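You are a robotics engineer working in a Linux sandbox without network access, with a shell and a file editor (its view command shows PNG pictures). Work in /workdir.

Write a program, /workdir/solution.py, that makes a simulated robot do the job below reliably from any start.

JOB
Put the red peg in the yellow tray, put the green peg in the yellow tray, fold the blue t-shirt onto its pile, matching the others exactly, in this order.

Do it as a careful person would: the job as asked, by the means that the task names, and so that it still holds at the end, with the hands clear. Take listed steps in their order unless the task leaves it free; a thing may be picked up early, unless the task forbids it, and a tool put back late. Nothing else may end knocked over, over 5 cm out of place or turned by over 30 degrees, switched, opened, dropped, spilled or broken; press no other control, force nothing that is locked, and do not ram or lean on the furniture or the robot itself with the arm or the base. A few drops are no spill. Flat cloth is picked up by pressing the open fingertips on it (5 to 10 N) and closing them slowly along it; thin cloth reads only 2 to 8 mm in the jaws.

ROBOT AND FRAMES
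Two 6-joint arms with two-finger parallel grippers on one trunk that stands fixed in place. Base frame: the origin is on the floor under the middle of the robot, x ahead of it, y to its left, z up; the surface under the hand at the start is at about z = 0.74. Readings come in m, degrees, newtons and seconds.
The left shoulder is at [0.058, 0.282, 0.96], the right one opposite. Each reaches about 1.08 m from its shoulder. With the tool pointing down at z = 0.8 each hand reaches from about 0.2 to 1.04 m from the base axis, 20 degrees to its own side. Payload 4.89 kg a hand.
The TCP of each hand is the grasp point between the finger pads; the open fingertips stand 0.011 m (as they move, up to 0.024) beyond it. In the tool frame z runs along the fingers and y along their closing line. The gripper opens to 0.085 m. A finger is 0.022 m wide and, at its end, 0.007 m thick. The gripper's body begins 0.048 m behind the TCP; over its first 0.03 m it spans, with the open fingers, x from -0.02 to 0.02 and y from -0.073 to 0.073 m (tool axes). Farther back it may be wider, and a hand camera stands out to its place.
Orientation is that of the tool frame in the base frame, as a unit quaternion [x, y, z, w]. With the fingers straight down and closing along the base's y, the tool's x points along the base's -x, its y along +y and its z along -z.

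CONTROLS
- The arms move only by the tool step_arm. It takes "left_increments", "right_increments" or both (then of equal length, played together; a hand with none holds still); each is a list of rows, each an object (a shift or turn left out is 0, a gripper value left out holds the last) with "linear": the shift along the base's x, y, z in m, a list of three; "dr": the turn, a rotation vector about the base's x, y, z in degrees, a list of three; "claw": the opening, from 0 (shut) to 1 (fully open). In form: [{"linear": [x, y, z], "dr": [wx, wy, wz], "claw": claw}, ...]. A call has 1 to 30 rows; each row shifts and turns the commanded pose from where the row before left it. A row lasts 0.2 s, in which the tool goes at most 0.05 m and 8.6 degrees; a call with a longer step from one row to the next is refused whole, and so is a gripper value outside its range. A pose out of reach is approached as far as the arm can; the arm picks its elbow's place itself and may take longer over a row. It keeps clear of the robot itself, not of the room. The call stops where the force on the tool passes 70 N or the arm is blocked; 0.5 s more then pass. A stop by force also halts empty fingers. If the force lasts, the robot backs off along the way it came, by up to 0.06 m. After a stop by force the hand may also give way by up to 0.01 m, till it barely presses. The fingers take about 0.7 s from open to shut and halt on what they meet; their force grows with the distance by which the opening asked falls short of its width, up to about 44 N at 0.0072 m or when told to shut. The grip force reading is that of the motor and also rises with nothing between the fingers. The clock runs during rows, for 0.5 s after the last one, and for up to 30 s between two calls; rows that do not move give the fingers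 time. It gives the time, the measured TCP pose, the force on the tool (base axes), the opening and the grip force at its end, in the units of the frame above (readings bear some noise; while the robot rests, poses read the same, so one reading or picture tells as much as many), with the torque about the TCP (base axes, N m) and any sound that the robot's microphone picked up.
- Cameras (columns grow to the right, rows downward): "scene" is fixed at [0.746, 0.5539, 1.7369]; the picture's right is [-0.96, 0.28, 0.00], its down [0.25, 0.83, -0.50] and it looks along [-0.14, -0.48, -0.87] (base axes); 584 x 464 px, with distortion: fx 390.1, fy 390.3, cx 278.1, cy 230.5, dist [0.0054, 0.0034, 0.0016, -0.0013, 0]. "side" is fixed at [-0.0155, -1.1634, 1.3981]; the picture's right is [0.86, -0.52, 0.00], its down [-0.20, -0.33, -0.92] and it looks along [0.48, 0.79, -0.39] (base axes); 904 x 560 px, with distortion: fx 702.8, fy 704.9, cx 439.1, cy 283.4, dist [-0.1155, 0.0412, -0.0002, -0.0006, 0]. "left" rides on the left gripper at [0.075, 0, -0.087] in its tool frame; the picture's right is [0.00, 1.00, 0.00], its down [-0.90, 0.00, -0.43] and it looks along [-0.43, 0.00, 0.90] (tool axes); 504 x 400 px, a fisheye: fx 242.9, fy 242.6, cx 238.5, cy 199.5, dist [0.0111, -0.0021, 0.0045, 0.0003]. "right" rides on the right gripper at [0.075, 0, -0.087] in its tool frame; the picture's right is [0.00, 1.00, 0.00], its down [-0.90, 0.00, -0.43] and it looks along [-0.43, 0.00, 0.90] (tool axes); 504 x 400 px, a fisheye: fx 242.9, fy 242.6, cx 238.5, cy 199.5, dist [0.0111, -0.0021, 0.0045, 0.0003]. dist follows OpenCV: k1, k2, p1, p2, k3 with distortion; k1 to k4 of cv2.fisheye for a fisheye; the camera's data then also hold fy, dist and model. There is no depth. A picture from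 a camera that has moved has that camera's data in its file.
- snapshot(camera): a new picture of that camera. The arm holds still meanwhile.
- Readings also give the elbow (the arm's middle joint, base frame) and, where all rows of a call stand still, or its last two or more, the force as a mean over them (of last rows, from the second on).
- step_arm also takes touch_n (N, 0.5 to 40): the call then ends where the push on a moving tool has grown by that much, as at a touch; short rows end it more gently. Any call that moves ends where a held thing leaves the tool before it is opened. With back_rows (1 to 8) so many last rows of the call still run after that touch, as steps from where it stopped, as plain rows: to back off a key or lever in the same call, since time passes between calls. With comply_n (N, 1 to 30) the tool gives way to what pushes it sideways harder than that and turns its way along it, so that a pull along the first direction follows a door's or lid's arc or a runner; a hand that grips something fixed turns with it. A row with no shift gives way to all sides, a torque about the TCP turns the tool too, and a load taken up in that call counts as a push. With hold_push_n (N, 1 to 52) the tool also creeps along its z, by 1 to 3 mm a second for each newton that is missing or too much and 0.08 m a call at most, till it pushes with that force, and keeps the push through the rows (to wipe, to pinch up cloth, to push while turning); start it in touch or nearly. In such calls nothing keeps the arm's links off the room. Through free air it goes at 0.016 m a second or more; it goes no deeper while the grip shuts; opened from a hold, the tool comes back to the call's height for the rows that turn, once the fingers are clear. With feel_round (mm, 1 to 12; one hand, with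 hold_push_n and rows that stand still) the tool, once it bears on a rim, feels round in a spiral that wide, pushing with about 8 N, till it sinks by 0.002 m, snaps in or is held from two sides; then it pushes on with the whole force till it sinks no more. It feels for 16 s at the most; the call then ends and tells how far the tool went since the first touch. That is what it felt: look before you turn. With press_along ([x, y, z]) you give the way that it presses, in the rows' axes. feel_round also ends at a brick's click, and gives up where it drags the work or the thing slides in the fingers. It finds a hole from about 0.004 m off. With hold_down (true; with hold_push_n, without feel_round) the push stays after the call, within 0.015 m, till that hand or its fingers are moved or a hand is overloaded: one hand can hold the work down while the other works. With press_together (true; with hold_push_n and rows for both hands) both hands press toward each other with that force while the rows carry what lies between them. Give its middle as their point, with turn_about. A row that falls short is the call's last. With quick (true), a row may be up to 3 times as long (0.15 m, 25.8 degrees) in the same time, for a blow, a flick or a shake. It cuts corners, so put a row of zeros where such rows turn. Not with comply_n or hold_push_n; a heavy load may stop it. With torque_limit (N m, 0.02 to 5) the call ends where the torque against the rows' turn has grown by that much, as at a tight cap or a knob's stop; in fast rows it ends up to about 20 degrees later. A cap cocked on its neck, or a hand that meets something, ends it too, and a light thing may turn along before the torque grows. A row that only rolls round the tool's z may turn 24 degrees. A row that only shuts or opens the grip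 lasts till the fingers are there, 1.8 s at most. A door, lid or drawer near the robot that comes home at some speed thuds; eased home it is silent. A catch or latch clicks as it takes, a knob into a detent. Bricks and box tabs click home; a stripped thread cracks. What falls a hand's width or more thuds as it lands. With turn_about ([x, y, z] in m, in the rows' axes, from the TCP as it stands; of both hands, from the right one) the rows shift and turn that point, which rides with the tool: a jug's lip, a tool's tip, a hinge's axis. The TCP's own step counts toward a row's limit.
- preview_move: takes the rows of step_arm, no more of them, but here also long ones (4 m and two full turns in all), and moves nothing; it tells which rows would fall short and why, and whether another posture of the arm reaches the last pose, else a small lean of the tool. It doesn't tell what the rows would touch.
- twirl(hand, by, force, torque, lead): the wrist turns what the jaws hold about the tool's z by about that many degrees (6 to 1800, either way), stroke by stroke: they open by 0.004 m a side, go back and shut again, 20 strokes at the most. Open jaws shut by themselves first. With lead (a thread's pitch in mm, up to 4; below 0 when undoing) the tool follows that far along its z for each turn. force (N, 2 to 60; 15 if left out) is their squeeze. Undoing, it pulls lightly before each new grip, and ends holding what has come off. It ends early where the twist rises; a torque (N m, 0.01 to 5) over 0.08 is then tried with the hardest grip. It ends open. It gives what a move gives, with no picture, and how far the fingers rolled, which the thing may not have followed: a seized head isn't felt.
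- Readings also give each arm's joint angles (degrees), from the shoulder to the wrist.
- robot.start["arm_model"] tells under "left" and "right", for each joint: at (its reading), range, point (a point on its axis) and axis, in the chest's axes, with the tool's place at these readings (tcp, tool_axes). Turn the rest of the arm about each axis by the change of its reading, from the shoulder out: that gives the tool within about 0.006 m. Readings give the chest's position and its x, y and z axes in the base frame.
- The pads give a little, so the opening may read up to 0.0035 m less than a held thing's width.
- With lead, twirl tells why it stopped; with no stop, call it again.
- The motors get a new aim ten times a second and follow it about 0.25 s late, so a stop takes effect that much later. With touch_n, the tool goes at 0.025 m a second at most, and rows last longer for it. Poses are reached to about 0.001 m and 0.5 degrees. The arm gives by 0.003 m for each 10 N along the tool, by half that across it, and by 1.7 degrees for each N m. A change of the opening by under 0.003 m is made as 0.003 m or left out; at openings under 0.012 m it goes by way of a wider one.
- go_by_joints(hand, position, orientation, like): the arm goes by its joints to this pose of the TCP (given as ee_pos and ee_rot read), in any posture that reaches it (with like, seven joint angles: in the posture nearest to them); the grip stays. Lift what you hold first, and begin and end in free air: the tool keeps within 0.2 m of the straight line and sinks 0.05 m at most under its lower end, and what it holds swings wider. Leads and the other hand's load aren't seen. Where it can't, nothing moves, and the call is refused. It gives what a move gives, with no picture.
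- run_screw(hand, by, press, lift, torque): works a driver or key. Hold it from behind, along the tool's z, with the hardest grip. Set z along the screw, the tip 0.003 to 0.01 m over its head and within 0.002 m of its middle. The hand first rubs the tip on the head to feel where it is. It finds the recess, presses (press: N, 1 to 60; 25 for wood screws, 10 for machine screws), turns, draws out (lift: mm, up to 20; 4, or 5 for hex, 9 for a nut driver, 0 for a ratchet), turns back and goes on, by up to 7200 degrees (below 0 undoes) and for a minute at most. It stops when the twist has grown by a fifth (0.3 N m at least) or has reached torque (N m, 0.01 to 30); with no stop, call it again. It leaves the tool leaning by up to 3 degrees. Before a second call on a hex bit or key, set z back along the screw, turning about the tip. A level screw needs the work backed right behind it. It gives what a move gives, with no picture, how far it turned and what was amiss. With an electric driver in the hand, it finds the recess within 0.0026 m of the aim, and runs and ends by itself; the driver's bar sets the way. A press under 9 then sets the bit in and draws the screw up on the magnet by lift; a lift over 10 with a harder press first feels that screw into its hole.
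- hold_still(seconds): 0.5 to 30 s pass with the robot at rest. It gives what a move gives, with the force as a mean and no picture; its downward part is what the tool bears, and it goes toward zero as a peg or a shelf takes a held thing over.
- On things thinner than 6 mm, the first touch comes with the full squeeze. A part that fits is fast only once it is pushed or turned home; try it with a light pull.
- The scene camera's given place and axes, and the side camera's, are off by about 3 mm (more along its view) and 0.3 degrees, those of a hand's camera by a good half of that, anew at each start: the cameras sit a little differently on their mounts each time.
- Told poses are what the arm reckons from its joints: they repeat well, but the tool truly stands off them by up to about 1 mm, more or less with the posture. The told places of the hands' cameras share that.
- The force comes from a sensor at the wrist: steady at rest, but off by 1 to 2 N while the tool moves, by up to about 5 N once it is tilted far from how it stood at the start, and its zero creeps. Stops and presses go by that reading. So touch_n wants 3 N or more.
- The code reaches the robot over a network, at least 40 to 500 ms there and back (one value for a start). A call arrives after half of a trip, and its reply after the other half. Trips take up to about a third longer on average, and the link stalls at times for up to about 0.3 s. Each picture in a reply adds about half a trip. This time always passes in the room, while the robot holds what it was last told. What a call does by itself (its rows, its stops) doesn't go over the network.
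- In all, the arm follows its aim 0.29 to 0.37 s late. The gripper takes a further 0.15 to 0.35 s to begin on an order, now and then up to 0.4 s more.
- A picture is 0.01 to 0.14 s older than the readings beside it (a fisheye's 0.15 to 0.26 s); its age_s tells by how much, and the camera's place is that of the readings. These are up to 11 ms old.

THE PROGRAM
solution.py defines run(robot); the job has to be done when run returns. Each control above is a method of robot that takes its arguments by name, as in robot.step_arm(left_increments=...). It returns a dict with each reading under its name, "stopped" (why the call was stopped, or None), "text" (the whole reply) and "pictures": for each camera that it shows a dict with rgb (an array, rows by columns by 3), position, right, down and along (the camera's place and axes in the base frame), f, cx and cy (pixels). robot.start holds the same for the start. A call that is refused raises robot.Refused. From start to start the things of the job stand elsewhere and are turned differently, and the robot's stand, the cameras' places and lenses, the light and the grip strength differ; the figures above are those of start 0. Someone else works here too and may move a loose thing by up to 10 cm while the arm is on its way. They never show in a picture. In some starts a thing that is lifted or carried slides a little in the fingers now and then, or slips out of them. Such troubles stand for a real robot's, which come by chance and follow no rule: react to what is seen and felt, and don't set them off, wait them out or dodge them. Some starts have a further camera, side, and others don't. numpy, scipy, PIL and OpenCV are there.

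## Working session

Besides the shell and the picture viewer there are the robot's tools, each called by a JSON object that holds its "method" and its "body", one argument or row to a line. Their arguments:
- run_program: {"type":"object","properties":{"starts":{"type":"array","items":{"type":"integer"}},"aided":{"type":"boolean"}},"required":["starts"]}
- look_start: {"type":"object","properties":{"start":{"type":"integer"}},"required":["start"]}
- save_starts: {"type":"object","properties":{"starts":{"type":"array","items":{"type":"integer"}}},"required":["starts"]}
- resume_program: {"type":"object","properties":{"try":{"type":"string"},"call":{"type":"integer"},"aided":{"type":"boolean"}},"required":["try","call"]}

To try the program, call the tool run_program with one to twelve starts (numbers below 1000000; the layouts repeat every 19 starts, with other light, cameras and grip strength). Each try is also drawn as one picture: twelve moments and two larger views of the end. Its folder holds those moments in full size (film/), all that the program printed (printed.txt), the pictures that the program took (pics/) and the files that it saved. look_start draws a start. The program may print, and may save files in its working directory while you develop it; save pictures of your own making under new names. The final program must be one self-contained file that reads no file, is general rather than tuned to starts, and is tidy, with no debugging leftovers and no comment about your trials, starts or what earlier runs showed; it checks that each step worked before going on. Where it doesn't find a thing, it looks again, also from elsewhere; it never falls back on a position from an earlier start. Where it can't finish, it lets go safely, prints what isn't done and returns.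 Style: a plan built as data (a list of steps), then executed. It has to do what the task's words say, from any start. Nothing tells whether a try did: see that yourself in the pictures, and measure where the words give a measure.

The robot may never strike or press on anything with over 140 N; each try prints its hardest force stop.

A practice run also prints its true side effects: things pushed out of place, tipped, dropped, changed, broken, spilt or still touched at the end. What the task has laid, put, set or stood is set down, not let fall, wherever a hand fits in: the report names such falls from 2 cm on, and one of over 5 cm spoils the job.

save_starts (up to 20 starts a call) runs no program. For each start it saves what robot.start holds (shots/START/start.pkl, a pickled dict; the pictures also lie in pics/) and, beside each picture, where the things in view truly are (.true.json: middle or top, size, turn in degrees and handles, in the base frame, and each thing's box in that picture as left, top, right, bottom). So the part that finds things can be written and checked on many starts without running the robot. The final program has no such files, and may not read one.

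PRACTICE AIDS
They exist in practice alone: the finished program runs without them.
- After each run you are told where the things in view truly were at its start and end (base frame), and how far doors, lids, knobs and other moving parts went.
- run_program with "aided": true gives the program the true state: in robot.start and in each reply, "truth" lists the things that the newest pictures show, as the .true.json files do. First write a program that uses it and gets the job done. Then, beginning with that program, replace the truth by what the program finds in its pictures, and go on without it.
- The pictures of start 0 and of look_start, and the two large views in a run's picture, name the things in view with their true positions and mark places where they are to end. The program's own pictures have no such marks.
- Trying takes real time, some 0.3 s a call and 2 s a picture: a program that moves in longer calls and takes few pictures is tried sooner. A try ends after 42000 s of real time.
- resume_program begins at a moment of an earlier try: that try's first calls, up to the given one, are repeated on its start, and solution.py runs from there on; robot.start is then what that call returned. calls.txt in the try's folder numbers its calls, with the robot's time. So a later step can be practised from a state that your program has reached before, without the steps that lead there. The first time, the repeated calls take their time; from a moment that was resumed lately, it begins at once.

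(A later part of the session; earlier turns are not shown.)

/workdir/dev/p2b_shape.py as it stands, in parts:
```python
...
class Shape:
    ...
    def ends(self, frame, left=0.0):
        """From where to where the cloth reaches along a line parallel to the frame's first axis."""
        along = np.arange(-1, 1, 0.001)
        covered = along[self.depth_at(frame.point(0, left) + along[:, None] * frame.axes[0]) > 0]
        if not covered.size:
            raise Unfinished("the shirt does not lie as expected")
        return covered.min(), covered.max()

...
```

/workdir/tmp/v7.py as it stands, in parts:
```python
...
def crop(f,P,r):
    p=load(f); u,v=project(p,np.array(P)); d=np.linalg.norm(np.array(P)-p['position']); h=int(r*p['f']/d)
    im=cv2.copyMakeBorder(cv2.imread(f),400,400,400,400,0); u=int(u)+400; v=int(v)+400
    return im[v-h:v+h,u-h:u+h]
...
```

```bash
cd /workdir; for s in 0 1 3 4 7 12; do echo "=== $s"; grep -nE "STAGE|heap|flat|one side|strip|bundle|shift|SHORT|   pinch|^ +(left|right) " runs/010_start$s/log.txt | awk '/spread_shirt/{p=1} p' | cut -c1-330; done
```

```text
=== 0
76:STAGE spread_shirt
81:   heap [0.737 0.005] 10.3 0.53
82:   pinch {'left': ([0.632, 0.204], 10, 0), 'right': ([0.728, -0.142], 10, 0)}
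95:   pinch {'right': ([0.353, 0.19], 6, 0)}
108:STAGE fold_first_side
113:   flat [0.566 0.403] 93.5 0.94 side 87.6 [-0.666 -0.196] 0.294
114:   pinch {'left': ([0.712, 0.378], 90, 0), 'right': ([0.713, -0.224], 90, 0)}
126:STAGE fold_second_side
131:   one side [0.554 0.408] 91.4 0.94 fold 88.1 [ 0.006 -0.11 ] sleeve [-0.14  -0.165] corner [-0.616 -0.067] 0.255
132:   pinch {'left': ([0.884, 0.251], 88, 0), 'right': ([0.77, -0.222], 88, 0)}
142:STAGE fold_in_half
147:   strip [0.568 0.409] 90.2 0.93 88.8 88.8 [-0.     0.017] widths [[-0.141, 0.148], [-0.141, 0.143], [-0.139, 0.138], [-0.142, 0.142], [-0.137, 0.142]]
148:      left -0.65 -0.006
149:      right -0.655 0.002
150:   pinch {'left': ([0.702, 0.377], -1, 0), 'right': ([0.468, 0.389], -1, 0)}
160:STAGE lay_on_pile
165:   bundle [ 0.539 -0.239] -90.4 0.62 [-0.    -0.034] widths [[-0.147, 0.142], [-0.144, 0.145], [-0.144, 0.145]] lengths [[-0.305, 0.004], [-0.31, 0.001], [-0.313, 0.004], [-0.308, 0.004], [-0.303, 0.006]]
166:   pinch {'left': ([0.694, -0.223], 0, 11), 'right': ([0.454, -0.225], 0, 8)}
174:   shift [0. 0.] 0.12 0.11
191:STAGE final
=== 1
76:STAGE spread_shirt
81:   heap [0.625 0.02 ] -4.7 0.55
82:   pinch {'left': ([0.575, 0.24], -5, 0), 'right': ([0.578, -0.12], -5, 0)}
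96:   pinch {'right': ([0.35, 0.235], 6, 0)}
109:STAGE fold_first_side
114:   flat [0.568 0.405] 92.5 0.93 side 87.0 [-0.663 -0.201] 0.289
115:   pinch {'left': ([0.713, 0.378], 89, 0), 'right': ([0.707, -0.222], 89, 0)}
127:STAGE fold_second_side
132:   one side [0.56  0.405] 91.3 0.91 fold 89.2 [ 0.004 -0.12 ] sleeve [-0.155 -0.143] corner [-0.621 -0.067] 0.252
133:   pinch {'left': ([0.861, 0.242], 89, 0), 'right': ([0.778, -0.223], 89, 0)}
143:STAGE fold_in_half
148:   strip [0.568 0.406] 90.8 0.92 90.4 90.0 [-0.    0.01] widths [[-0.141, 0.146], [-0.14, 0.141], [-0.14, 0.139], [-0.144, 0.14], [-0.136, 0.141]]
149:      left -0.647 -0.011
150:      right -0.649 0.0
151:   pinch {'left': ([0.695, 0.372], 0, 0), 'right': ([0.461, 0.382], 0, 0)}
161:STAGE lay_on_pile
166:   bundle [ 0.628 -0.237] -83.0 0.54 [-0.001  0.038] widths [[-0.148, 0.135], [-0.14, 0.148], [-0.154, 0.14]] lengths [[-0.319, 0.009], [-0.337, 0.004], [-0.384, 0.004], [-0.374, -0.001], [-0.357, -0.001]]
167:   pinch {'left': ([0.708, -0.208], -84, 11), 'right': ([0.466, -0.224], -84, 8)}
175:   shift [0. 0.] 0.096 0.123
192:STAGE final
=== 3
76:STAGE spread_shirt
81:   heap [ 0.673 -0.098] 0.3 0.52
82:   pinch {'left': ([0.604, 0.117], 0, 0), 'right': ([0.639, -0.241], 0, 0)}
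96:   pinch {'right': ([0.348, 0.148], 6, 0)}
109:STAGE fold_first_side
114:   flat [0.569 0.404] 92.8 0.93 side 86.4 [-0.668 -0.194] 0.294
115:   pinch {'left': ([0.715, 0.377], 89, 0), 'right': ([0.705, -0.227], 89, 0)}
127:STAGE fold_second_side
132:   one side [0.56 0.41] 91.2 0.94 fold 89.3 [ 0.004 -0.117] sleeve [-0.147 -0.17 ] corner [-0.635 -0.065] 0.257
133:   pinch {'left': ([0.891, 0.255], 89, 0), 'right': ([0.781, -0.232], 89, 0)}
143:STAGE fold_in_half
148:   strip [0.573 0.409] 90.1 0.94 90.0 90.5 [0.    0.011] widths [[-0.14, 0.149], [-0.14, 0.139], [-0.136, 0.135], [-0.141, 0.141], [-0.143, 0.144]]
149:      left -0.658 -0.009
150:      right -0.657 0.001
151:   pinch {'left': ([0.7, 0.376], 0, 0), 'right': ([0.466, 0.385], 0, 0)}
161:STAGE lay_on_pile
167:   bundle [ 0.547 -0.245] -90.6 0.55 [-0.   -0.04] widths [[-0.145, 0.144], [-0.145, 0.144], [-0.142, 0.143]] lengths [[-0.306, 0.003], [-0.314, 0.003], [-0.319, 0.003], [-0.309, 0.005], [-0.304, 0.005]]
168:   pinch {'left': ([0.706, -0.222], 0, 0), 'right': ([0.466, -0.224], 0, 0)}
176:   shift [0. 0.] 0.12 0.096
193:STAGE final
=== 4
76:STAGE spread_shirt
81:   heap [ 0.784 -0.089] -6.7 0.55
82:   pinch {'left': ([0.741, 0.133], -7, 0), 'right': ([0.733, -0.227], -7, 0)}
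95:   pinch {'right': ([0.47, 0.145], 6, 0)}
108:STAGE fold_first_side
113:   flat [0.592 0.399] 92.4 0.89 side 88.0 [-0.655 -0.208] 0.29
114:   pinch {'left': ([0.738, 0.371], 90, 0), 'right': ([0.738, -0.221], 90, 0)}
126:STAGE fold_second_side
131:   one side [0.563 0.408] 91.0 0.94 fold 89.5 [ 0.003 -0.118] sleeve [-0.148 -0.164] corner [-0.619 -0.069] 0.252
132:   pinch {'left': ([0.887, 0.254], 89, 0), 'right': ([0.788, -0.217], 89, 0)}
141:STAGE fold_in_half
147:   strip [0.572 0.407] 90.5 0.93 90.0 90.0 [-0.     0.014] widths [[-0.152, 0.147], [-0.137, 0.142], [-0.142, 0.132], [-0.142, 0.14], [-0.137, 0.144]]
148:      left -0.648 -0.014
149:      right -0.645 0.001
150:   pinch {'left': ([0.703, 0.369], 0, 0), 'right': ([0.469, 0.384], 0, 0)}
160:STAGE lay_on_pile
165:   bundle [ 0.615 -0.248] -88.6 0.55 [-0.003  0.035] widths [[-0.146, 0.143], [-0.145, 0.147], [-0.141, 0.152]] lengths [[-0.31, -0.003], [-0.312, 0.0], [-0.313, 0.002], [-0.301, 0.006], [-0.293, 0.009]]
166:   pinch {'left': ([0.701, -0.232], -3, 14), 'right': ([0.461, -0.229], -3, 8)}
177:   shift [0. 0.] 0.12 0.11
194:STAGE final
=== 7
61:STAGE spread_shirt
66:   heap [ 0.725 -0.143] 0.9 0.54
67:   pinch {'left': ([0.653, 0.071], 1, 0), 'right': ([0.692, -0.286], 1, 0)}
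80:   pinch {'right': ([0.408, 0.143], 6, 0)}
93:STAGE fold_first_side
98:   flat [0.57  0.403] 94.0 0.89 side 88.1 [-0.664 -0.192] 0.294
99:   pinch {'left': ([0.716, 0.38], 90, 0), 'right': ([0.718, -0.221], 90, 0)}
111:STAGE fold_second_side
116:   one side [0.546 0.413] 92.8 0.91 fold 91.6 [ 0.003 -0.117] sleeve [-0.151 -0.166] corner [-0.631 -0.06 ] 0.255
117:   pinch {'left': ([0.879, 0.269], 92, 0), 'right': ([0.787, -0.214], 92, 0)}
126:STAGE fold_in_half
131:   strip [0.554 0.411] 90.8 0.93 92.2 92.6 [0.    0.016] widths [[-0.141, 0.146], [-0.14, 0.14], [-0.141, 0.138], [-0.142, 0.137], [-0.141, 0.153]]
132:      left -0.655 -0.01
133:      right -0.65 0.007
134:   pinch {'left': ([0.688, 0.382], 2, 0), 'right': ([0.454, 0.39], 2, 0)}
144:STAGE lay_on_pile
150:   bundle [ 0.592 -0.24 ] -85.4 0.76 [-0.001  0.005] widths [[-0.149, 0.153], [-0.141, 0.146], [-0.141, 0.139]] lengths [[-0.317, 0.0], [-0.315, 0.0], [-0.314, 0.0], [-0.306, 0.02], [-0.297, 0.01]]
151:   pinch {'left': ([0.715, -0.22], 28, 4), 'right': ([0.459, -0.219], -32, 8)}
161:   shift [0. 0.] 0.114 0.103
166:   SHORT 0.032 tool's z of: [350.0, 0.0]
176:   SHORT 0.388  about the tool's z of: [350.0, 0.0]
186:STAGE final
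=== 12
73:STAGE spread_shirt
78:   heap [ 0.673 -0.046] 0.4 0.54
79:   pinch {'left': ([0.604, 0.168], 0, 0), 'right': ([0.639, -0.189], 0, 0)}
93:   pinch {'right': ([0.36, 0.205], 6, 0)}
106:STAGE fold_first_side
111:   flat [0.568 0.405] 92.3 0.88 side 88.7 [-0.664 -0.215] 0.3
112:   pinch {'left': ([0.713, 0.377], 91, 0), 'right': ([0.719, -0.226], 91, 0)}
124:STAGE fold_second_side
129:   one side [0.556 0.411] 91.6 0.93 fold 90.1 [ 0.003 -0.124] sleeve [-0.147 -0.173] corner [-0.624 -0.075] 0.26
130:   pinch {'left': ([0.885, 0.261], 90, 0), 'right': ([0.788, -0.216], 90, 0)}
139:STAGE fold_in_half
145:   strip [0.566 0.41 ] 91.5 0.94 90.9 90.9 [-0.     0.006] widths [[-0.14, 0.141], [-0.141, 0.14], [-0.136, 0.138], [-0.141, 0.14], [-0.139, 0.14]]
146:      left -0.655 -0.006
147:      right -0.656 0.0
148:   pinch {'left': ([0.7, -0.221], 1, 0), 'right': ([0.466, -0.226], 1, 0)}
157:STAGE lay_on_pile
163:   bundle [0.565 0.407] 91.4 0.94 [0.    0.007] widths [[-0.142, 0.142], [-0.141, 0.143], [-0.142, 0.142]] lengths [[-0.322, -0.002], [-0.326, 0.016], [-0.328, 0.001], [-0.325, 0.014], [-0.324, -0.01]]
164:   pinch {'left': ([0.69, 0.377], 2, 8), 'right': ([0.456, 0.377], 2, 11)}
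171:   shift [0. 0.] 0.117 0.107
188:STAGE final
```

View /workdir/runs/010_start0/film.png

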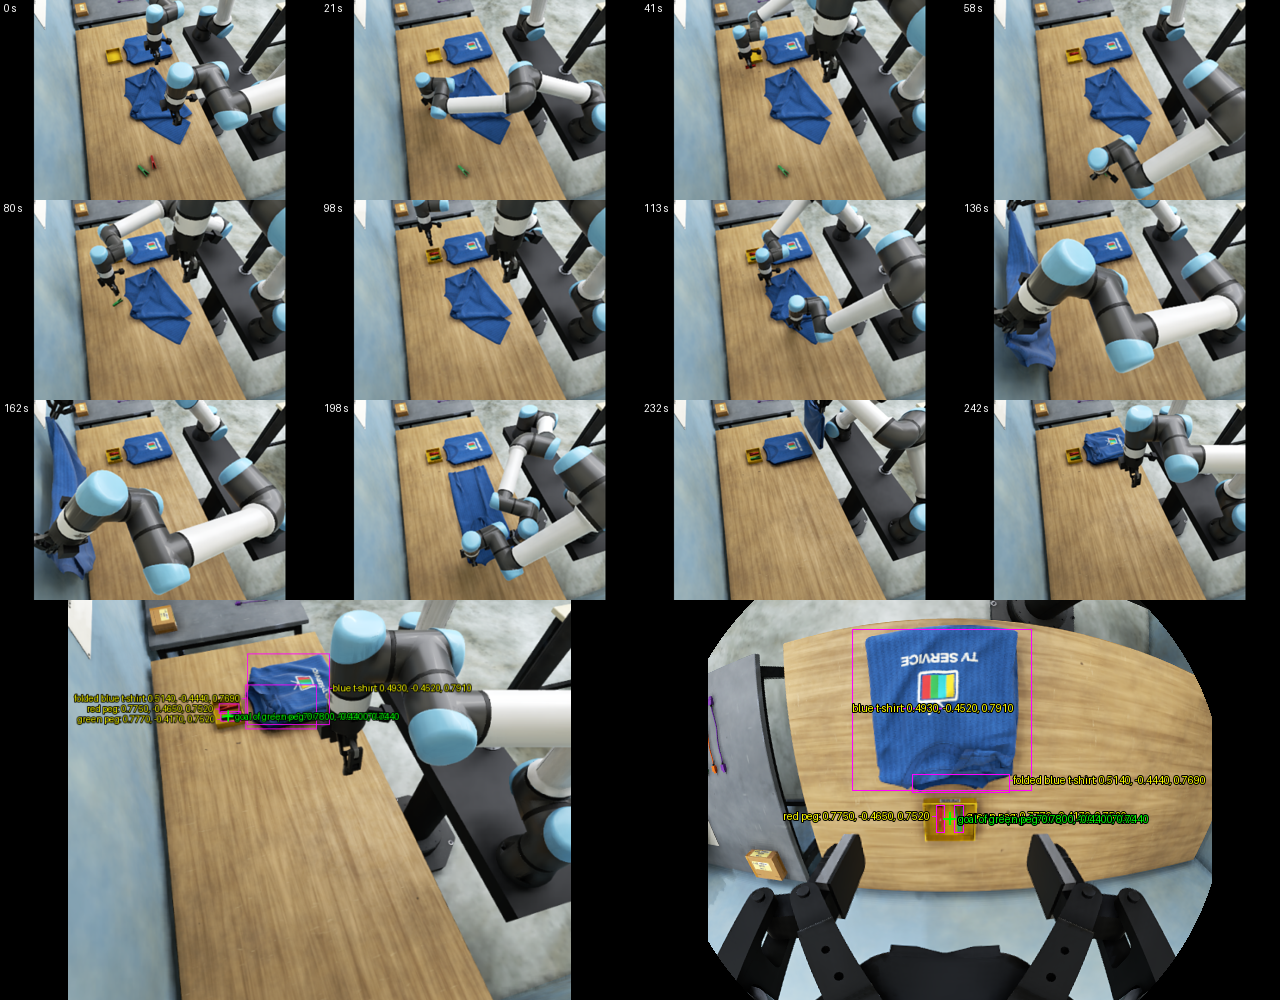

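```bash
cd /workdir; rm -f tmp/ends.png; python3 -c "
from PIL import Image
ims=[Image.open(f'runs/010_start{s}/film.png').crop((708,600,1212,1000)).crop((100,0,400,260)).resize((600,520),Image.LANCZOS) for s in (0,1,3,4,7,12)]
W=Image.new('RGB',(1800,1040))
for i,m in enumerate(ims): W.paste(m,((i%3)*600,(i//3)*520))
W.save('tmp/ends.png')"; ls runs/010_start0 pics | head -30
```

```text
pics:

runs/010_start0:
calls.txt
film.png
log.txt
printed.txt
solution.py
```

View /workdir/tmp/ends.png

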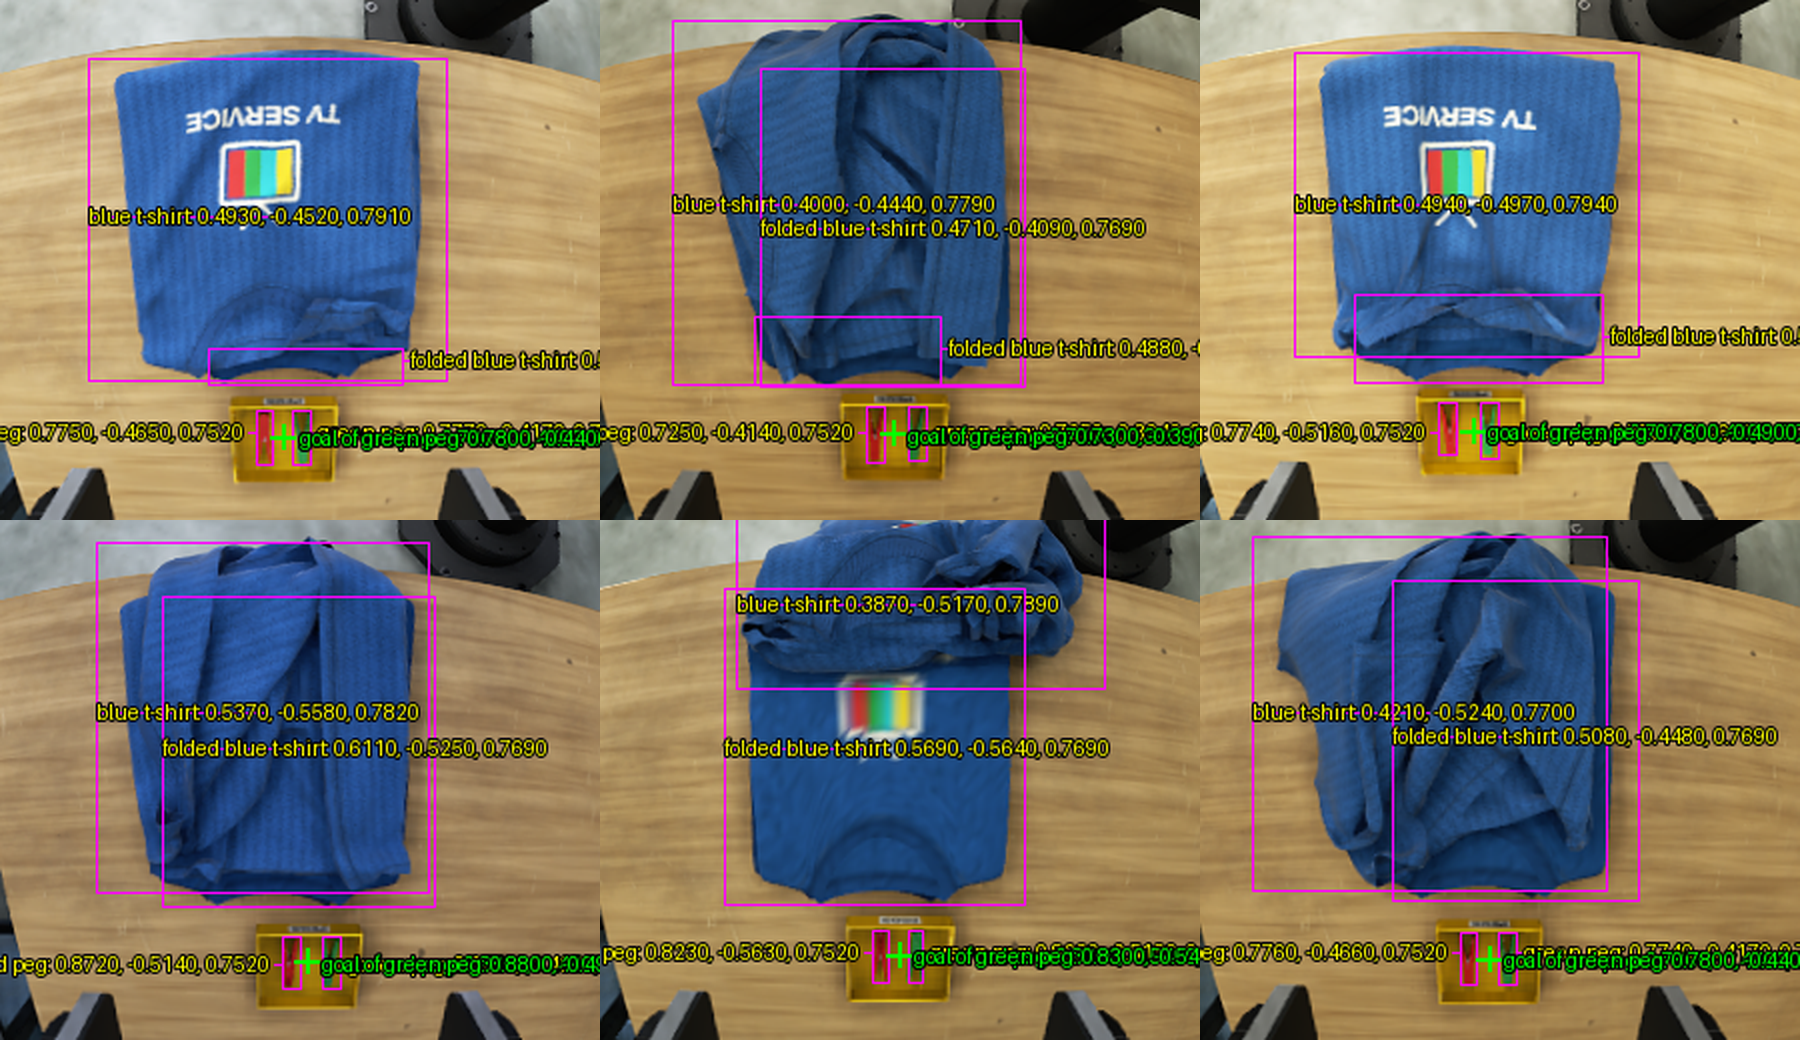

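```bash
cd /workdir; for s in 0 4; do echo "=== $s"; awk '/STAGE fold_in_half/{p=1} p' runs/010_start$s/log.txt | cut -c1-260; done
```

```text
=== 0
STAGE fold_in_half
98 [overview<look_at_shirt<fold_in_half] t=192.8 rows=11 wall=8 stop=None | l [0.602, 0.299, 1.33] Fz -0.5 w 0.0848 ff 0.0 | r [0.601, -0.279, 1.33] Fz 0.1 w 0.0852 ff 0.0
99 snap left
100 snap right
101 snap side
   strip [0.568 0.409] 90.2 0.93 88.8 88.8 [-0.     0.017] widths [[-0.141, 0.148], [-0.141, 0.143], [-0.139, 0.138], [-0.142, 0.142], [-0.137, 0.142]]
      left -0.65 -0.006
      right -0.655 0.002
   pinch {'left': ([0.702, 0.377], -1, 0), 'right': ([0.468, 0.389], -1, 0)}
102 [pinch<fold_in_half] t=198.0 rows=19 wall=14 stop=None | l [0.705, 0.376, 0.805] Fz 0.1 w 0.0404 ff 0.0 | r [0.47, 0.39, 0.804] Fz 1.1 w 0.0396 ff 0.1
103 [pinch<fold_in_half] t=204.7 rows=4 wall=305 stop=None | l [0.707, 0.376, 0.769] Fz 10.5 w 0.0048 ff 6.0 | r [0.47, 0.39, 0.768] Fz 7.3 w 0.0032 ff 43.5
     T [[0.669, -0.224, 0.759], [0.506, -0.229, 0.756], [0.648, 0.312, 0.747], [0.597, 0.319, 0.772]] [0.568, 0.423, 0.745] 0.55 0.775 [[0.717, 0.405, 0.757], [0.444, 0.407, 0.741], [0.435, -0.23, 0.749], [0.71, -0.237, 0.754]] 
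104 [carry<fold_over<fold_in_half] t=210.2 rows=23 wall=200 stop=None | l [0.691, -0.215, 0.789] Fz 0.5 w 0.0024 ff 43.4 | r [0.457, -0.218, 0.788] Fz 1.0 w 0.0032 ff 43.6
     T [[0.664, -0.234, 0.755], [0.508, -0.24, 0.755], [0.505, -0.106, 0.748], [0.673, -0.14, 0.754]] [0.547, -0.192, 0.789] 0.27 0.805 [[0.724, 0.064, 0.749], [0.438, 0.064, 0.758], [0.435, -0.243, 0.742], [0.715, -0.245, 0.752]] 
105 snap side
     T [[0.664, -0.234, 0.755], [0.508, -0.24, 0.755], [0.505, -0.106, 0.748], [0.673, -0.14, 0.754]] [0.547, -0.191, 0.789] 0.27 0.805 [[0.724, 0.064, 0.749], [0.438, 0.064, 0.758], [0.435, -0.243, 0.742], [0.715, -0.245, 0.752]] 
106 [release<fold_over<fold_in_half] t=212.5 rows=3 wall=76 stop=None | l [0.672, -0.207, 0.858] Fz 0.0 w 0.0352 ff 0.1 | r [0.456, -0.23, 0.856] Fz 0.0 w 0.0352 ff 0.0
     T [[0.665, -0.233, 0.755], [0.507, -0.241, 0.751], [0.505, -0.106, 0.749], [0.673, -0.139, 0.755]] [0.55, -0.213, 0.776] 0.27 0.795 [[0.724, 0.065, 0.749], [0.438, 0.065, 0.757], [0.435, -0.243, 0.743], [0.715, -0.245, 0.752]] 
STAGE lay_on_pile
107 [overview<look_at_shirt<lay_on_pile] t=216.2 rows=15 wall=30 stop=None | l [0.602, 0.3, 1.33] Fz 0.0 w 0.0852 ff 0.0 | r [0.601, -0.28, 1.331] Fz -0.1 w 0.0852 ff 0.0
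108 snap left
109 snap right
110 snap side
   bundle [ 0.539 -0.239] -90.4 0.62 [-0.    -0.034] widths [[-0.147, 0.142], [-0.144, 0.145], [-0.144, 0.145]] lengths [[-0.305, 0.004], [-0.31, 0.001], [-0.313, 0.004], [-0.308, 0.004], [-0.303, 0.006]]
   pinch {'left': ([0.694, -0.223], 0, 11), 'right': ([0.454, -0.225], 0, 8)}
111 [pinch<lay_on_pile] t=220.8 rows=16 wall=22 stop=None | l [0.693, -0.225, 0.807] Fz 0.9 w 0.0452 ff 0.0 | r [0.456, -0.227, 0.806] Fz 1.0 w 0.0452 ff 0.0
     T [[0.665, -0.233, 0.755], [0.507, -0.241, 0.751], [0.505, -0.106, 0.749], [0.673, -0.139, 0.755]] [0.55, -0.212, 0.776] 0.27 0.79 [[0.724, 0.065, 0.749], [0.438, 0.065, 0.757], [0.435, -0.243, 0.743], [0.715, -0.245, 0.752]] 
112 [pinch<lay_on_pile] t=225.0 rows=4 wall=230 stop=None | l [0.694, -0.225, 0.773] Fz 11.7 w 0.0064 ff 24.7 | r [0.456, -0.227, 0.77] Fz 13.5 w 0.008 ff 29.5
     T [[0.667, -0.222, 0.758], [0.504, -0.245, 0.755], [0.503, -0.117, 0.748], [0.675, -0.146, 0.752]] [0.552, -0.241, 0.763] 0.26 0.784 [[0.721, 0.058, 0.75], [0.435, 0.054, 0.758], [0.43, -0.231, 0.765], [0.717, -0.229, 0.754]] 
113 snap left
114 snap right
115 snap side
   shift [0. 0.] 0.12 0.11
116 [carry<lay_on_pile] t=228.1 rows=9 wall=137 stop=None | l [0.696, -0.021, 1.122] Fz -0.4 w 0.0048 ff 44.2 | r [0.455, -0.024, 1.123] Fz -0.9 w 0.0064 ff 23.1
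     T [[0.669, -0.019, 1.11], [0.506, -0.04, 1.111], [0.499, -0.025, 0.984], [0.674, -0.014, 1.007]] [0.549, -0.008, 1.098] 0.08 1.138 [[0.708, 0.05, 0.818], [0.417, 0.017, 0.851], [0.434, -0.036, 1.028], [0.716, -0.027, 1.102]] 
117 [carry<lay_on_pile] t=231.9 rows=15 wall=346 stop=None | l [0.31, -0.331, 1.122] Fz -0.8 w 0.0044 ff 43.4 | r [0.313, -0.57, 1.121] Fz 0.0 w 0.0064 ff 22.4
     T [[0.307, -0.364, 1.109], [0.331, -0.519, 1.108], [0.319, -0.526, 0.98], [0.306, -0.352, 1.004]] [0.291, -0.478, 1.084] 0.07 1.144 [[0.317, -0.312, 1.102], [0.256, -0.316, 0.814], [0.279, -0.609, 0.848], [0.326, -0.592, 1.025]] 
118 snap scene
     T [[0.307, -0.364, 1.109], [0.331, -0.519, 1.108], [0.32, -0.526, 0.98], [0.307, -0.353, 1.004]] [0.29, -0.479, 1.084] 0.07 1.144 [[0.316, -0.312, 1.102], [0.261, -0.317, 0.812], [0.282, -0.61, 0.847], [0.315, -0.608, 0.836]] 
119 snap side
     T [[0.307, -0.363, 1.109], [0.33, -0.519, 1.108], [0.323, -0.526, 0.98], [0.309, -0.353, 1.004]] [0.29, -0.478, 1.085] 0.06 1.144 [[0.317, -0.312, 1.102], [0.271, -0.317, 0.811], [0.297, -0.61, 0.846], [0.33, -0.608, 0.836]] 
120 [carry<lay_on_pile] t=235.8 rows=14 wall=469 stop=None | l [0.612, -0.325, 0.823] Fz 1.8 w 0.0044 ff 43.0 | r [0.615, -0.564, 0.822] Fz 1.8 w 0.0064 ff 22.8
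     T [[0.614, -0.357, 0.81], [0.64, -0.516, 0.815], [0.507, -0.507, 0.788], [0.536, -0.354, 0.79]] [0.612, -0.472, 0.788] 0.26 0.847 [[0.633, -0.313, 0.789], [0.339, -0.308, 0.788], [0.357, -0.604, 0.804], [0.635, -0.582, 0.793]] 
121 snap scene
     T [[0.614, -0.357, 0.81], [0.639, -0.516, 0.815], [0.507, -0.507, 0.787], [0.536, -0.353, 0.79]] [0.613, -0.472, 0.788] 0.26 0.847 [[0.633, -0.313, 0.79], [0.339, -0.308, 0.788], [0.357, -0.604, 0.804], [0.635, -0.582, 0.793]] 
122 snap side
     T [[0.613, -0.357, 0.811], [0.639, -0.516, 0.816], [0.507, -0.507, 0.787], [0.536, -0.354, 0.79]] [0.613, -0.472, 0.788] 0.26 0.847 [[0.633, -0.313, 0.79], [0.339, -0.308, 0.788], [0.357, -0.604, 0.804], [0.635, -0.582, 0.793]] 
123 [release<lay_on_pile] t=238.3 rows=3 wall=123 stop=None | l [0.588, -0.309, 0.89] Fz 0.0 w 0.0404 ff 0.1 | r [0.603, -0.565, 0.891] Fz 0.2 w 0.0404 ff 0.0
     T [[0.631, -0.351, 0.807], [0.659, -0.51, 0.791], [0.507, -0.507, 0.788], [0.535, -0.354, 0.791]] [0.651, -0.463, 0.802] 0.28 0.819 [[0.643, -0.304, 0.799], [0.338, -0.308, 0.787], [0.356, -0.604, 0.804], [0.661, -0.583, 0.788]] 
STAGE final
124 [final] t=241.3 rows=11 wall=30 stop=None | l [0.552, 0.15, 1.15] Fz -0.1 w 0.0848 ff 0.1 | r [0.541, -0.447, 1.201] Fz 0.0 w 0.0852 ff 0.1
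125 snap right
126 snap scene
127 snap side
=== 4
STAGE fold_in_half
98 [overview<look_at_shirt<fold_in_half] t=188.8 rows=11 wall=19 stop=None | l [0.6, 0.299, 1.329] Fz 0.5 w 0.0852 ff 0.1 | r [0.601, -0.28, 1.33] Fz 0.3 w 0.0852 ff 0.0
     T [[0.651, -0.234, 0.754], [0.521, -0.244, 0.747], [0.653, 0.302, 0.747], [0.603, 0.293, 0.782]] [0.577, 0.418, 0.742] 0.54 0.782 [[0.732, 0.389, 0.743], [0.444, 0.407, 0.755], [0.443, -0.236, 0.755], [0.723, -0.242, 0.752]] 
99 snap left
100 snap right
101 snap side
   strip [0.572 0.407] 90.5 0.93 90.0 90.0 [-0.     0.014] widths [[-0.152, 0.147], [-0.137, 0.142], [-0.142, 0.132], [-0.142, 0.14], [-0.137, 0.144]]
      left -0.648 -0.014
      right -0.645 0.001
   pinch {'left': ([0.703, 0.369], 0, 0), 'right': ([0.469, 0.384], 0, 0)}
102 [pinch<fold_in_half] t=194.2 rows=19 wall=12 stop=None | l [0.704, 0.368, 0.804] Fz 0.6 w 0.0404 ff 0.0 | r [0.469, 0.384, 0.805] Fz 0.7 w 0.0404 ff 0.1
103 [pinch<fold_in_half] t=200.8 rows=4 wall=286 stop=None | l [0.704, 0.367, 0.768] Fz 10.6 w 0.0048 ff 4.2 | r [0.47, 0.384, 0.768] Fz 7.0 w 0.0044 ff 9.7
     T [[0.651, -0.23, 0.754], [0.52, -0.24, 0.747], [0.653, 0.308, 0.747], [0.602, 0.301, 0.782]] [0.579, 0.399, 0.75] 0.52 0.782 [[0.728, 0.39, 0.758], [0.446, 0.406, 0.746], [0.441, -0.232, 0.755], [0.724, -0.237, 0.752]] 
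104 [carry<fold_over<fold_in_half] t=206.1 rows=22 wall=188 stop=None | l [0.7, -0.212, 0.788] Fz 1.5 w 0.002 ff 37.7 | r [0.469, -0.214, 0.788] Fz 0.4 w 0.0036 ff 7.2
     T [[0.653, -0.246, 0.752], [0.519, -0.256, 0.747], [0.526, -0.12, 0.748], [0.697, -0.113, 0.749]] [0.559, -0.162, 0.785] 0.27 0.796 [[0.453, 0.052, 0.769], [0.438, -0.246, 0.754], [0.725, -0.255, 0.749], [0.738, 0.062, 0.758]] 
105 snap side
     T [[0.653, -0.246, 0.753], [0.519, -0.256, 0.747], [0.526, -0.12, 0.748], [0.697, -0.113, 0.749]] [0.559, -0.161, 0.785] 0.27 0.796 [[0.453, 0.052, 0.769], [0.438, -0.246, 0.754], [0.725, -0.255, 0.749], [0.737, 0.062, 0.758]] 
106 [release<fold_over<fold_in_half] t=209.0 rows=3 wall=91 stop=None | l [0.682, -0.202, 0.856] Fz 0.9 w 0.0352 ff 0.1 | r [0.469, -0.226, 0.856] Fz 0.2 w 0.0348 ff 0.0
     T [[0.653, -0.246, 0.752], [0.519, -0.256, 0.747], [0.526, -0.12, 0.749], [0.697, -0.112, 0.75]] [0.555, -0.195, 0.772] 0.27 0.795 [[0.453, 0.053, 0.767], [0.439, -0.246, 0.754], [0.724, -0.255, 0.75], [0.737, 0.063, 0.757]] 
STAGE lay_on_pile
107 [overview<look_at_shirt<lay_on_pile] t=212.7 rows=15 wall=10 stop=None | l [0.599, 0.299, 1.329] Fz 0.1 w 0.0852 ff 0.1 | r [0.6, -0.28, 1.331] Fz -0.7 w 0.0852 ff 0.1
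108 snap left
109 snap right
110 snap side
   bundle [ 0.615 -0.248] -88.6 0.55 [-0.003  0.035] widths [[-0.146, 0.143], [-0.145, 0.147], [-0.141, 0.152]] lengths [[-0.31, -0.003], [-0.312, 0.0], [-0.313, 0.002], [-0.301, 0.006], [-0.293, 0.009]]
   pinch {'left': ([0.701, -0.232], -3, 14), 'right': ([0.461, -0.229], -3, 8)}
111 [pinch<lay_on_pile] t=217.3 rows=16 wall=21 stop=None | l [0.696, -0.236, 0.805] Fz 1.6 w 0.0452 ff 0.0 | r [0.46, -0.232, 0.805] Fz 0.7 w 0.0452 ff 0.0
     T [[0.653, -0.246, 0.752], [0.519, -0.256, 0.747], [0.526, -0.12, 0.749], [0.697, -0.112, 0.75]] [0.555, -0.195, 0.772] 0.27 0.792 [[0.453, 0.053, 0.767], [0.439, -0.246, 0.754], [0.724, -0.255, 0.75], [0.737, 0.063, 0.757]] 
112 [pinch<lay_on_pile] t=221.5 rows=4 wall=216 stop=None | l [0.696, -0.236, 0.769] Fz 9.8 w 0.0064 ff 27.4 | r [0.462, -0.231, 0.771] Fz 15.3 w 0.0064 ff 21.3
     T [[0.663, -0.246, 0.766], [0.512, -0.255, 0.762], [0.525, -0.128, 0.749], [0.698, -0.119, 0.749]] [0.554, -0.227, 0.755] 0.26 0.791 [[0.451, 0.044, 0.768], [0.439, -0.232, 0.757], [0.727, -0.237, 0.746], [0.734, 0.058, 0.758]] 
113 snap left
     T [[0.663, -0.246, 0.766], [0.513, -0.255, 0.762], [0.525, -0.128, 0.749], [0.698, -0.119, 0.749]] [0.554, -0.227, 0.755] 0.26 0.791 [[0.451, 0.044, 0.768], [0.439, -0.232, 0.757], [0.728, -0.237, 0.746], [0.734, 0.058, 0.758]] 
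114 snap right
     T [[0.663, -0.246, 0.766], [0.512, -0.255, 0.762], [0.525, -0.128, 0.749], [0.698, -0.119, 0.749]] [0.554, -0.227, 0.755] 0.26 0.791 [[0.451, 0.044, 0.768], [0.439, -0.232, 0.757], [0.727, -0.237, 0.746], [0.734, 0.058, 0.758]] 
115 snap side
     T [[0.663, -0.246, 0.766], [0.512, -0.255, 0.762], [0.525, -0.128, 0.749], [0.698, -0.119, 0.749]] [0.554, -0.227, 0.755] 0.26 0.79 [[0.451, 0.044, 0.768], [0.439, -0.232, 0.757], [0.727, -0.237, 0.746], [0.734, 0.058, 0.758]] 
   shift [0. 0.] 0.12 0.11
116 [carry<lay_on_pile] t=225.3 rows=9 wall=165 stop=None | l [0.713, -0.034, 1.121] Fz -0.2 w 0.006 ff 24.8 | r [0.473, -0.029, 1.123] Fz -1.1 w 0.0048 ff 37.8
     T [[0.673, -0.041, 1.117], [0.519, -0.032, 1.12], [0.534, -0.047, 0.968], [0.534, 0.044, 0.752]] [0.494, -0.007, 1.019] 0.11 1.127 [[0.679, 0.029, 0.818], [0.454, 0.043, 0.777], [0.453, -0.076, 0.839], [0.743, -0.036, 1.101]] 
117 [carry<lay_on_pile] t=229.9 rows=15 wall=208 stop=None | l [0.404, -0.4, 1.119] Fz 0.3 w 0.0052 ff 22.6 | r [0.402, -0.641, 1.122] Fz -0.7 w 0.0048 ff 38.2
     T [[0.416, -0.438, 1.121], [0.398, -0.59, 1.118], [0.418, -0.581, 0.962], [0.369, -0.62, 0.64]] [0.387, -0.632, 1.01] 0.09 1.131 [[0.412, -0.379, 1.085], [0.36, -0.439, 0.785], [0.354, -0.649, 0.794], [0.45, -0.664, 0.838]] 
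118 snap scene
     T [[0.416, -0.438, 1.121], [0.398, -0.59, 1.118], [0.418, -0.581, 0.962], [0.361, -0.618, 0.64]] [0.386, -0.632, 1.01] 0.09 1.131 [[0.412, -0.379, 1.085], [0.407, -0.376, 1.094], [0.343, -0.64, 0.724], [0.448, -0.664, 0.838]] 
119 snap side
     T [[0.416, -0.438, 1.121], [0.399, -0.589, 1.118], [0.419, -0.581, 0.962], [0.347, -0.615, 0.64]] [0.384, -0.631, 1.01] 0.09 1.131 [[0.412, -0.379, 1.085], [0.407, -0.376, 1.094], [0.334, -0.635, 0.725], [0.448, -0.664, 0.838]] 
120 [carry<lay_on_pile] t=234.3 rows=15 wall=257 stop=None | l [0.705, -0.402, 0.817] Fz 1.9 w 0.0048 ff 37.9 | r [0.704, -0.647, 0.823] Fz 0.7 w 0.0048 ff 37.4
     T [[0.724, -0.427, 0.829], [0.721, -0.597, 0.824], [0.584, -0.577, 0.797], [0.386, -0.595, 0.632]] [0.615, -0.652, 0.811] 0.29 0.838 [[0.726, -0.388, 0.785], [0.368, -0.467, 0.706], [0.396, -0.654, 0.737], [0.716, -0.67, 0.788]] 
121 snap scene
     T [[0.724, -0.427, 0.829], [0.721, -0.597, 0.824], [0.584, -0.577, 0.797], [0.392, -0.594, 0.632]] [0.615, -0.652, 0.811] 0.29 0.838 [[0.726, -0.388, 0.785], [0.366, -0.466, 0.706], [0.396, -0.654, 0.737], [0.716, -0.67, 0.788]] 
122 snap side
     T [[0.723, -0.427, 0.829], [0.721, -0.597, 0.824], [0.584, -0.577, 0.797], [0.391, -0.594, 0.632]] [0.615, -0.652, 0.811] 0.29 0.838 [[0.725, -0.388, 0.784], [0.368, -0.466, 0.706], [0.396, -0.654, 0.737], [0.716, -0.67, 0.788]] 
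123 [release<lay_on_pile] t=237.4 rows=3 wall=162 stop=None | l [0.676, -0.372, 0.879] Fz 1.6 w 0.0396 ff 0.1 | r [0.692, -0.648, 0.89] Fz -0.1 w 0.0396 ff 0.0
     T [[0.746, -0.437, 0.803], [0.746, -0.594, 0.802], [0.583, -0.577, 0.797], [0.391, -0.595, 0.63]] [0.61, -0.652, 0.808] 0.29 0.842 [[0.739, -0.384, 0.788], [0.367, -0.466, 0.703], [0.395, -0.654, 0.736], [0.738, -0.667, 0.798]] 
STAGE final
124 [final] t=240.8 rows=13 wall=11 stop=None | l [0.55, 0.148, 1.148] Fz 1.5 w 0.0852 ff 0.2 | r [0.634, -0.525, 1.2] Fz -0.4 w 0.0852 ff 0.1
125 snap right
126 snap scene
127 snap side
```

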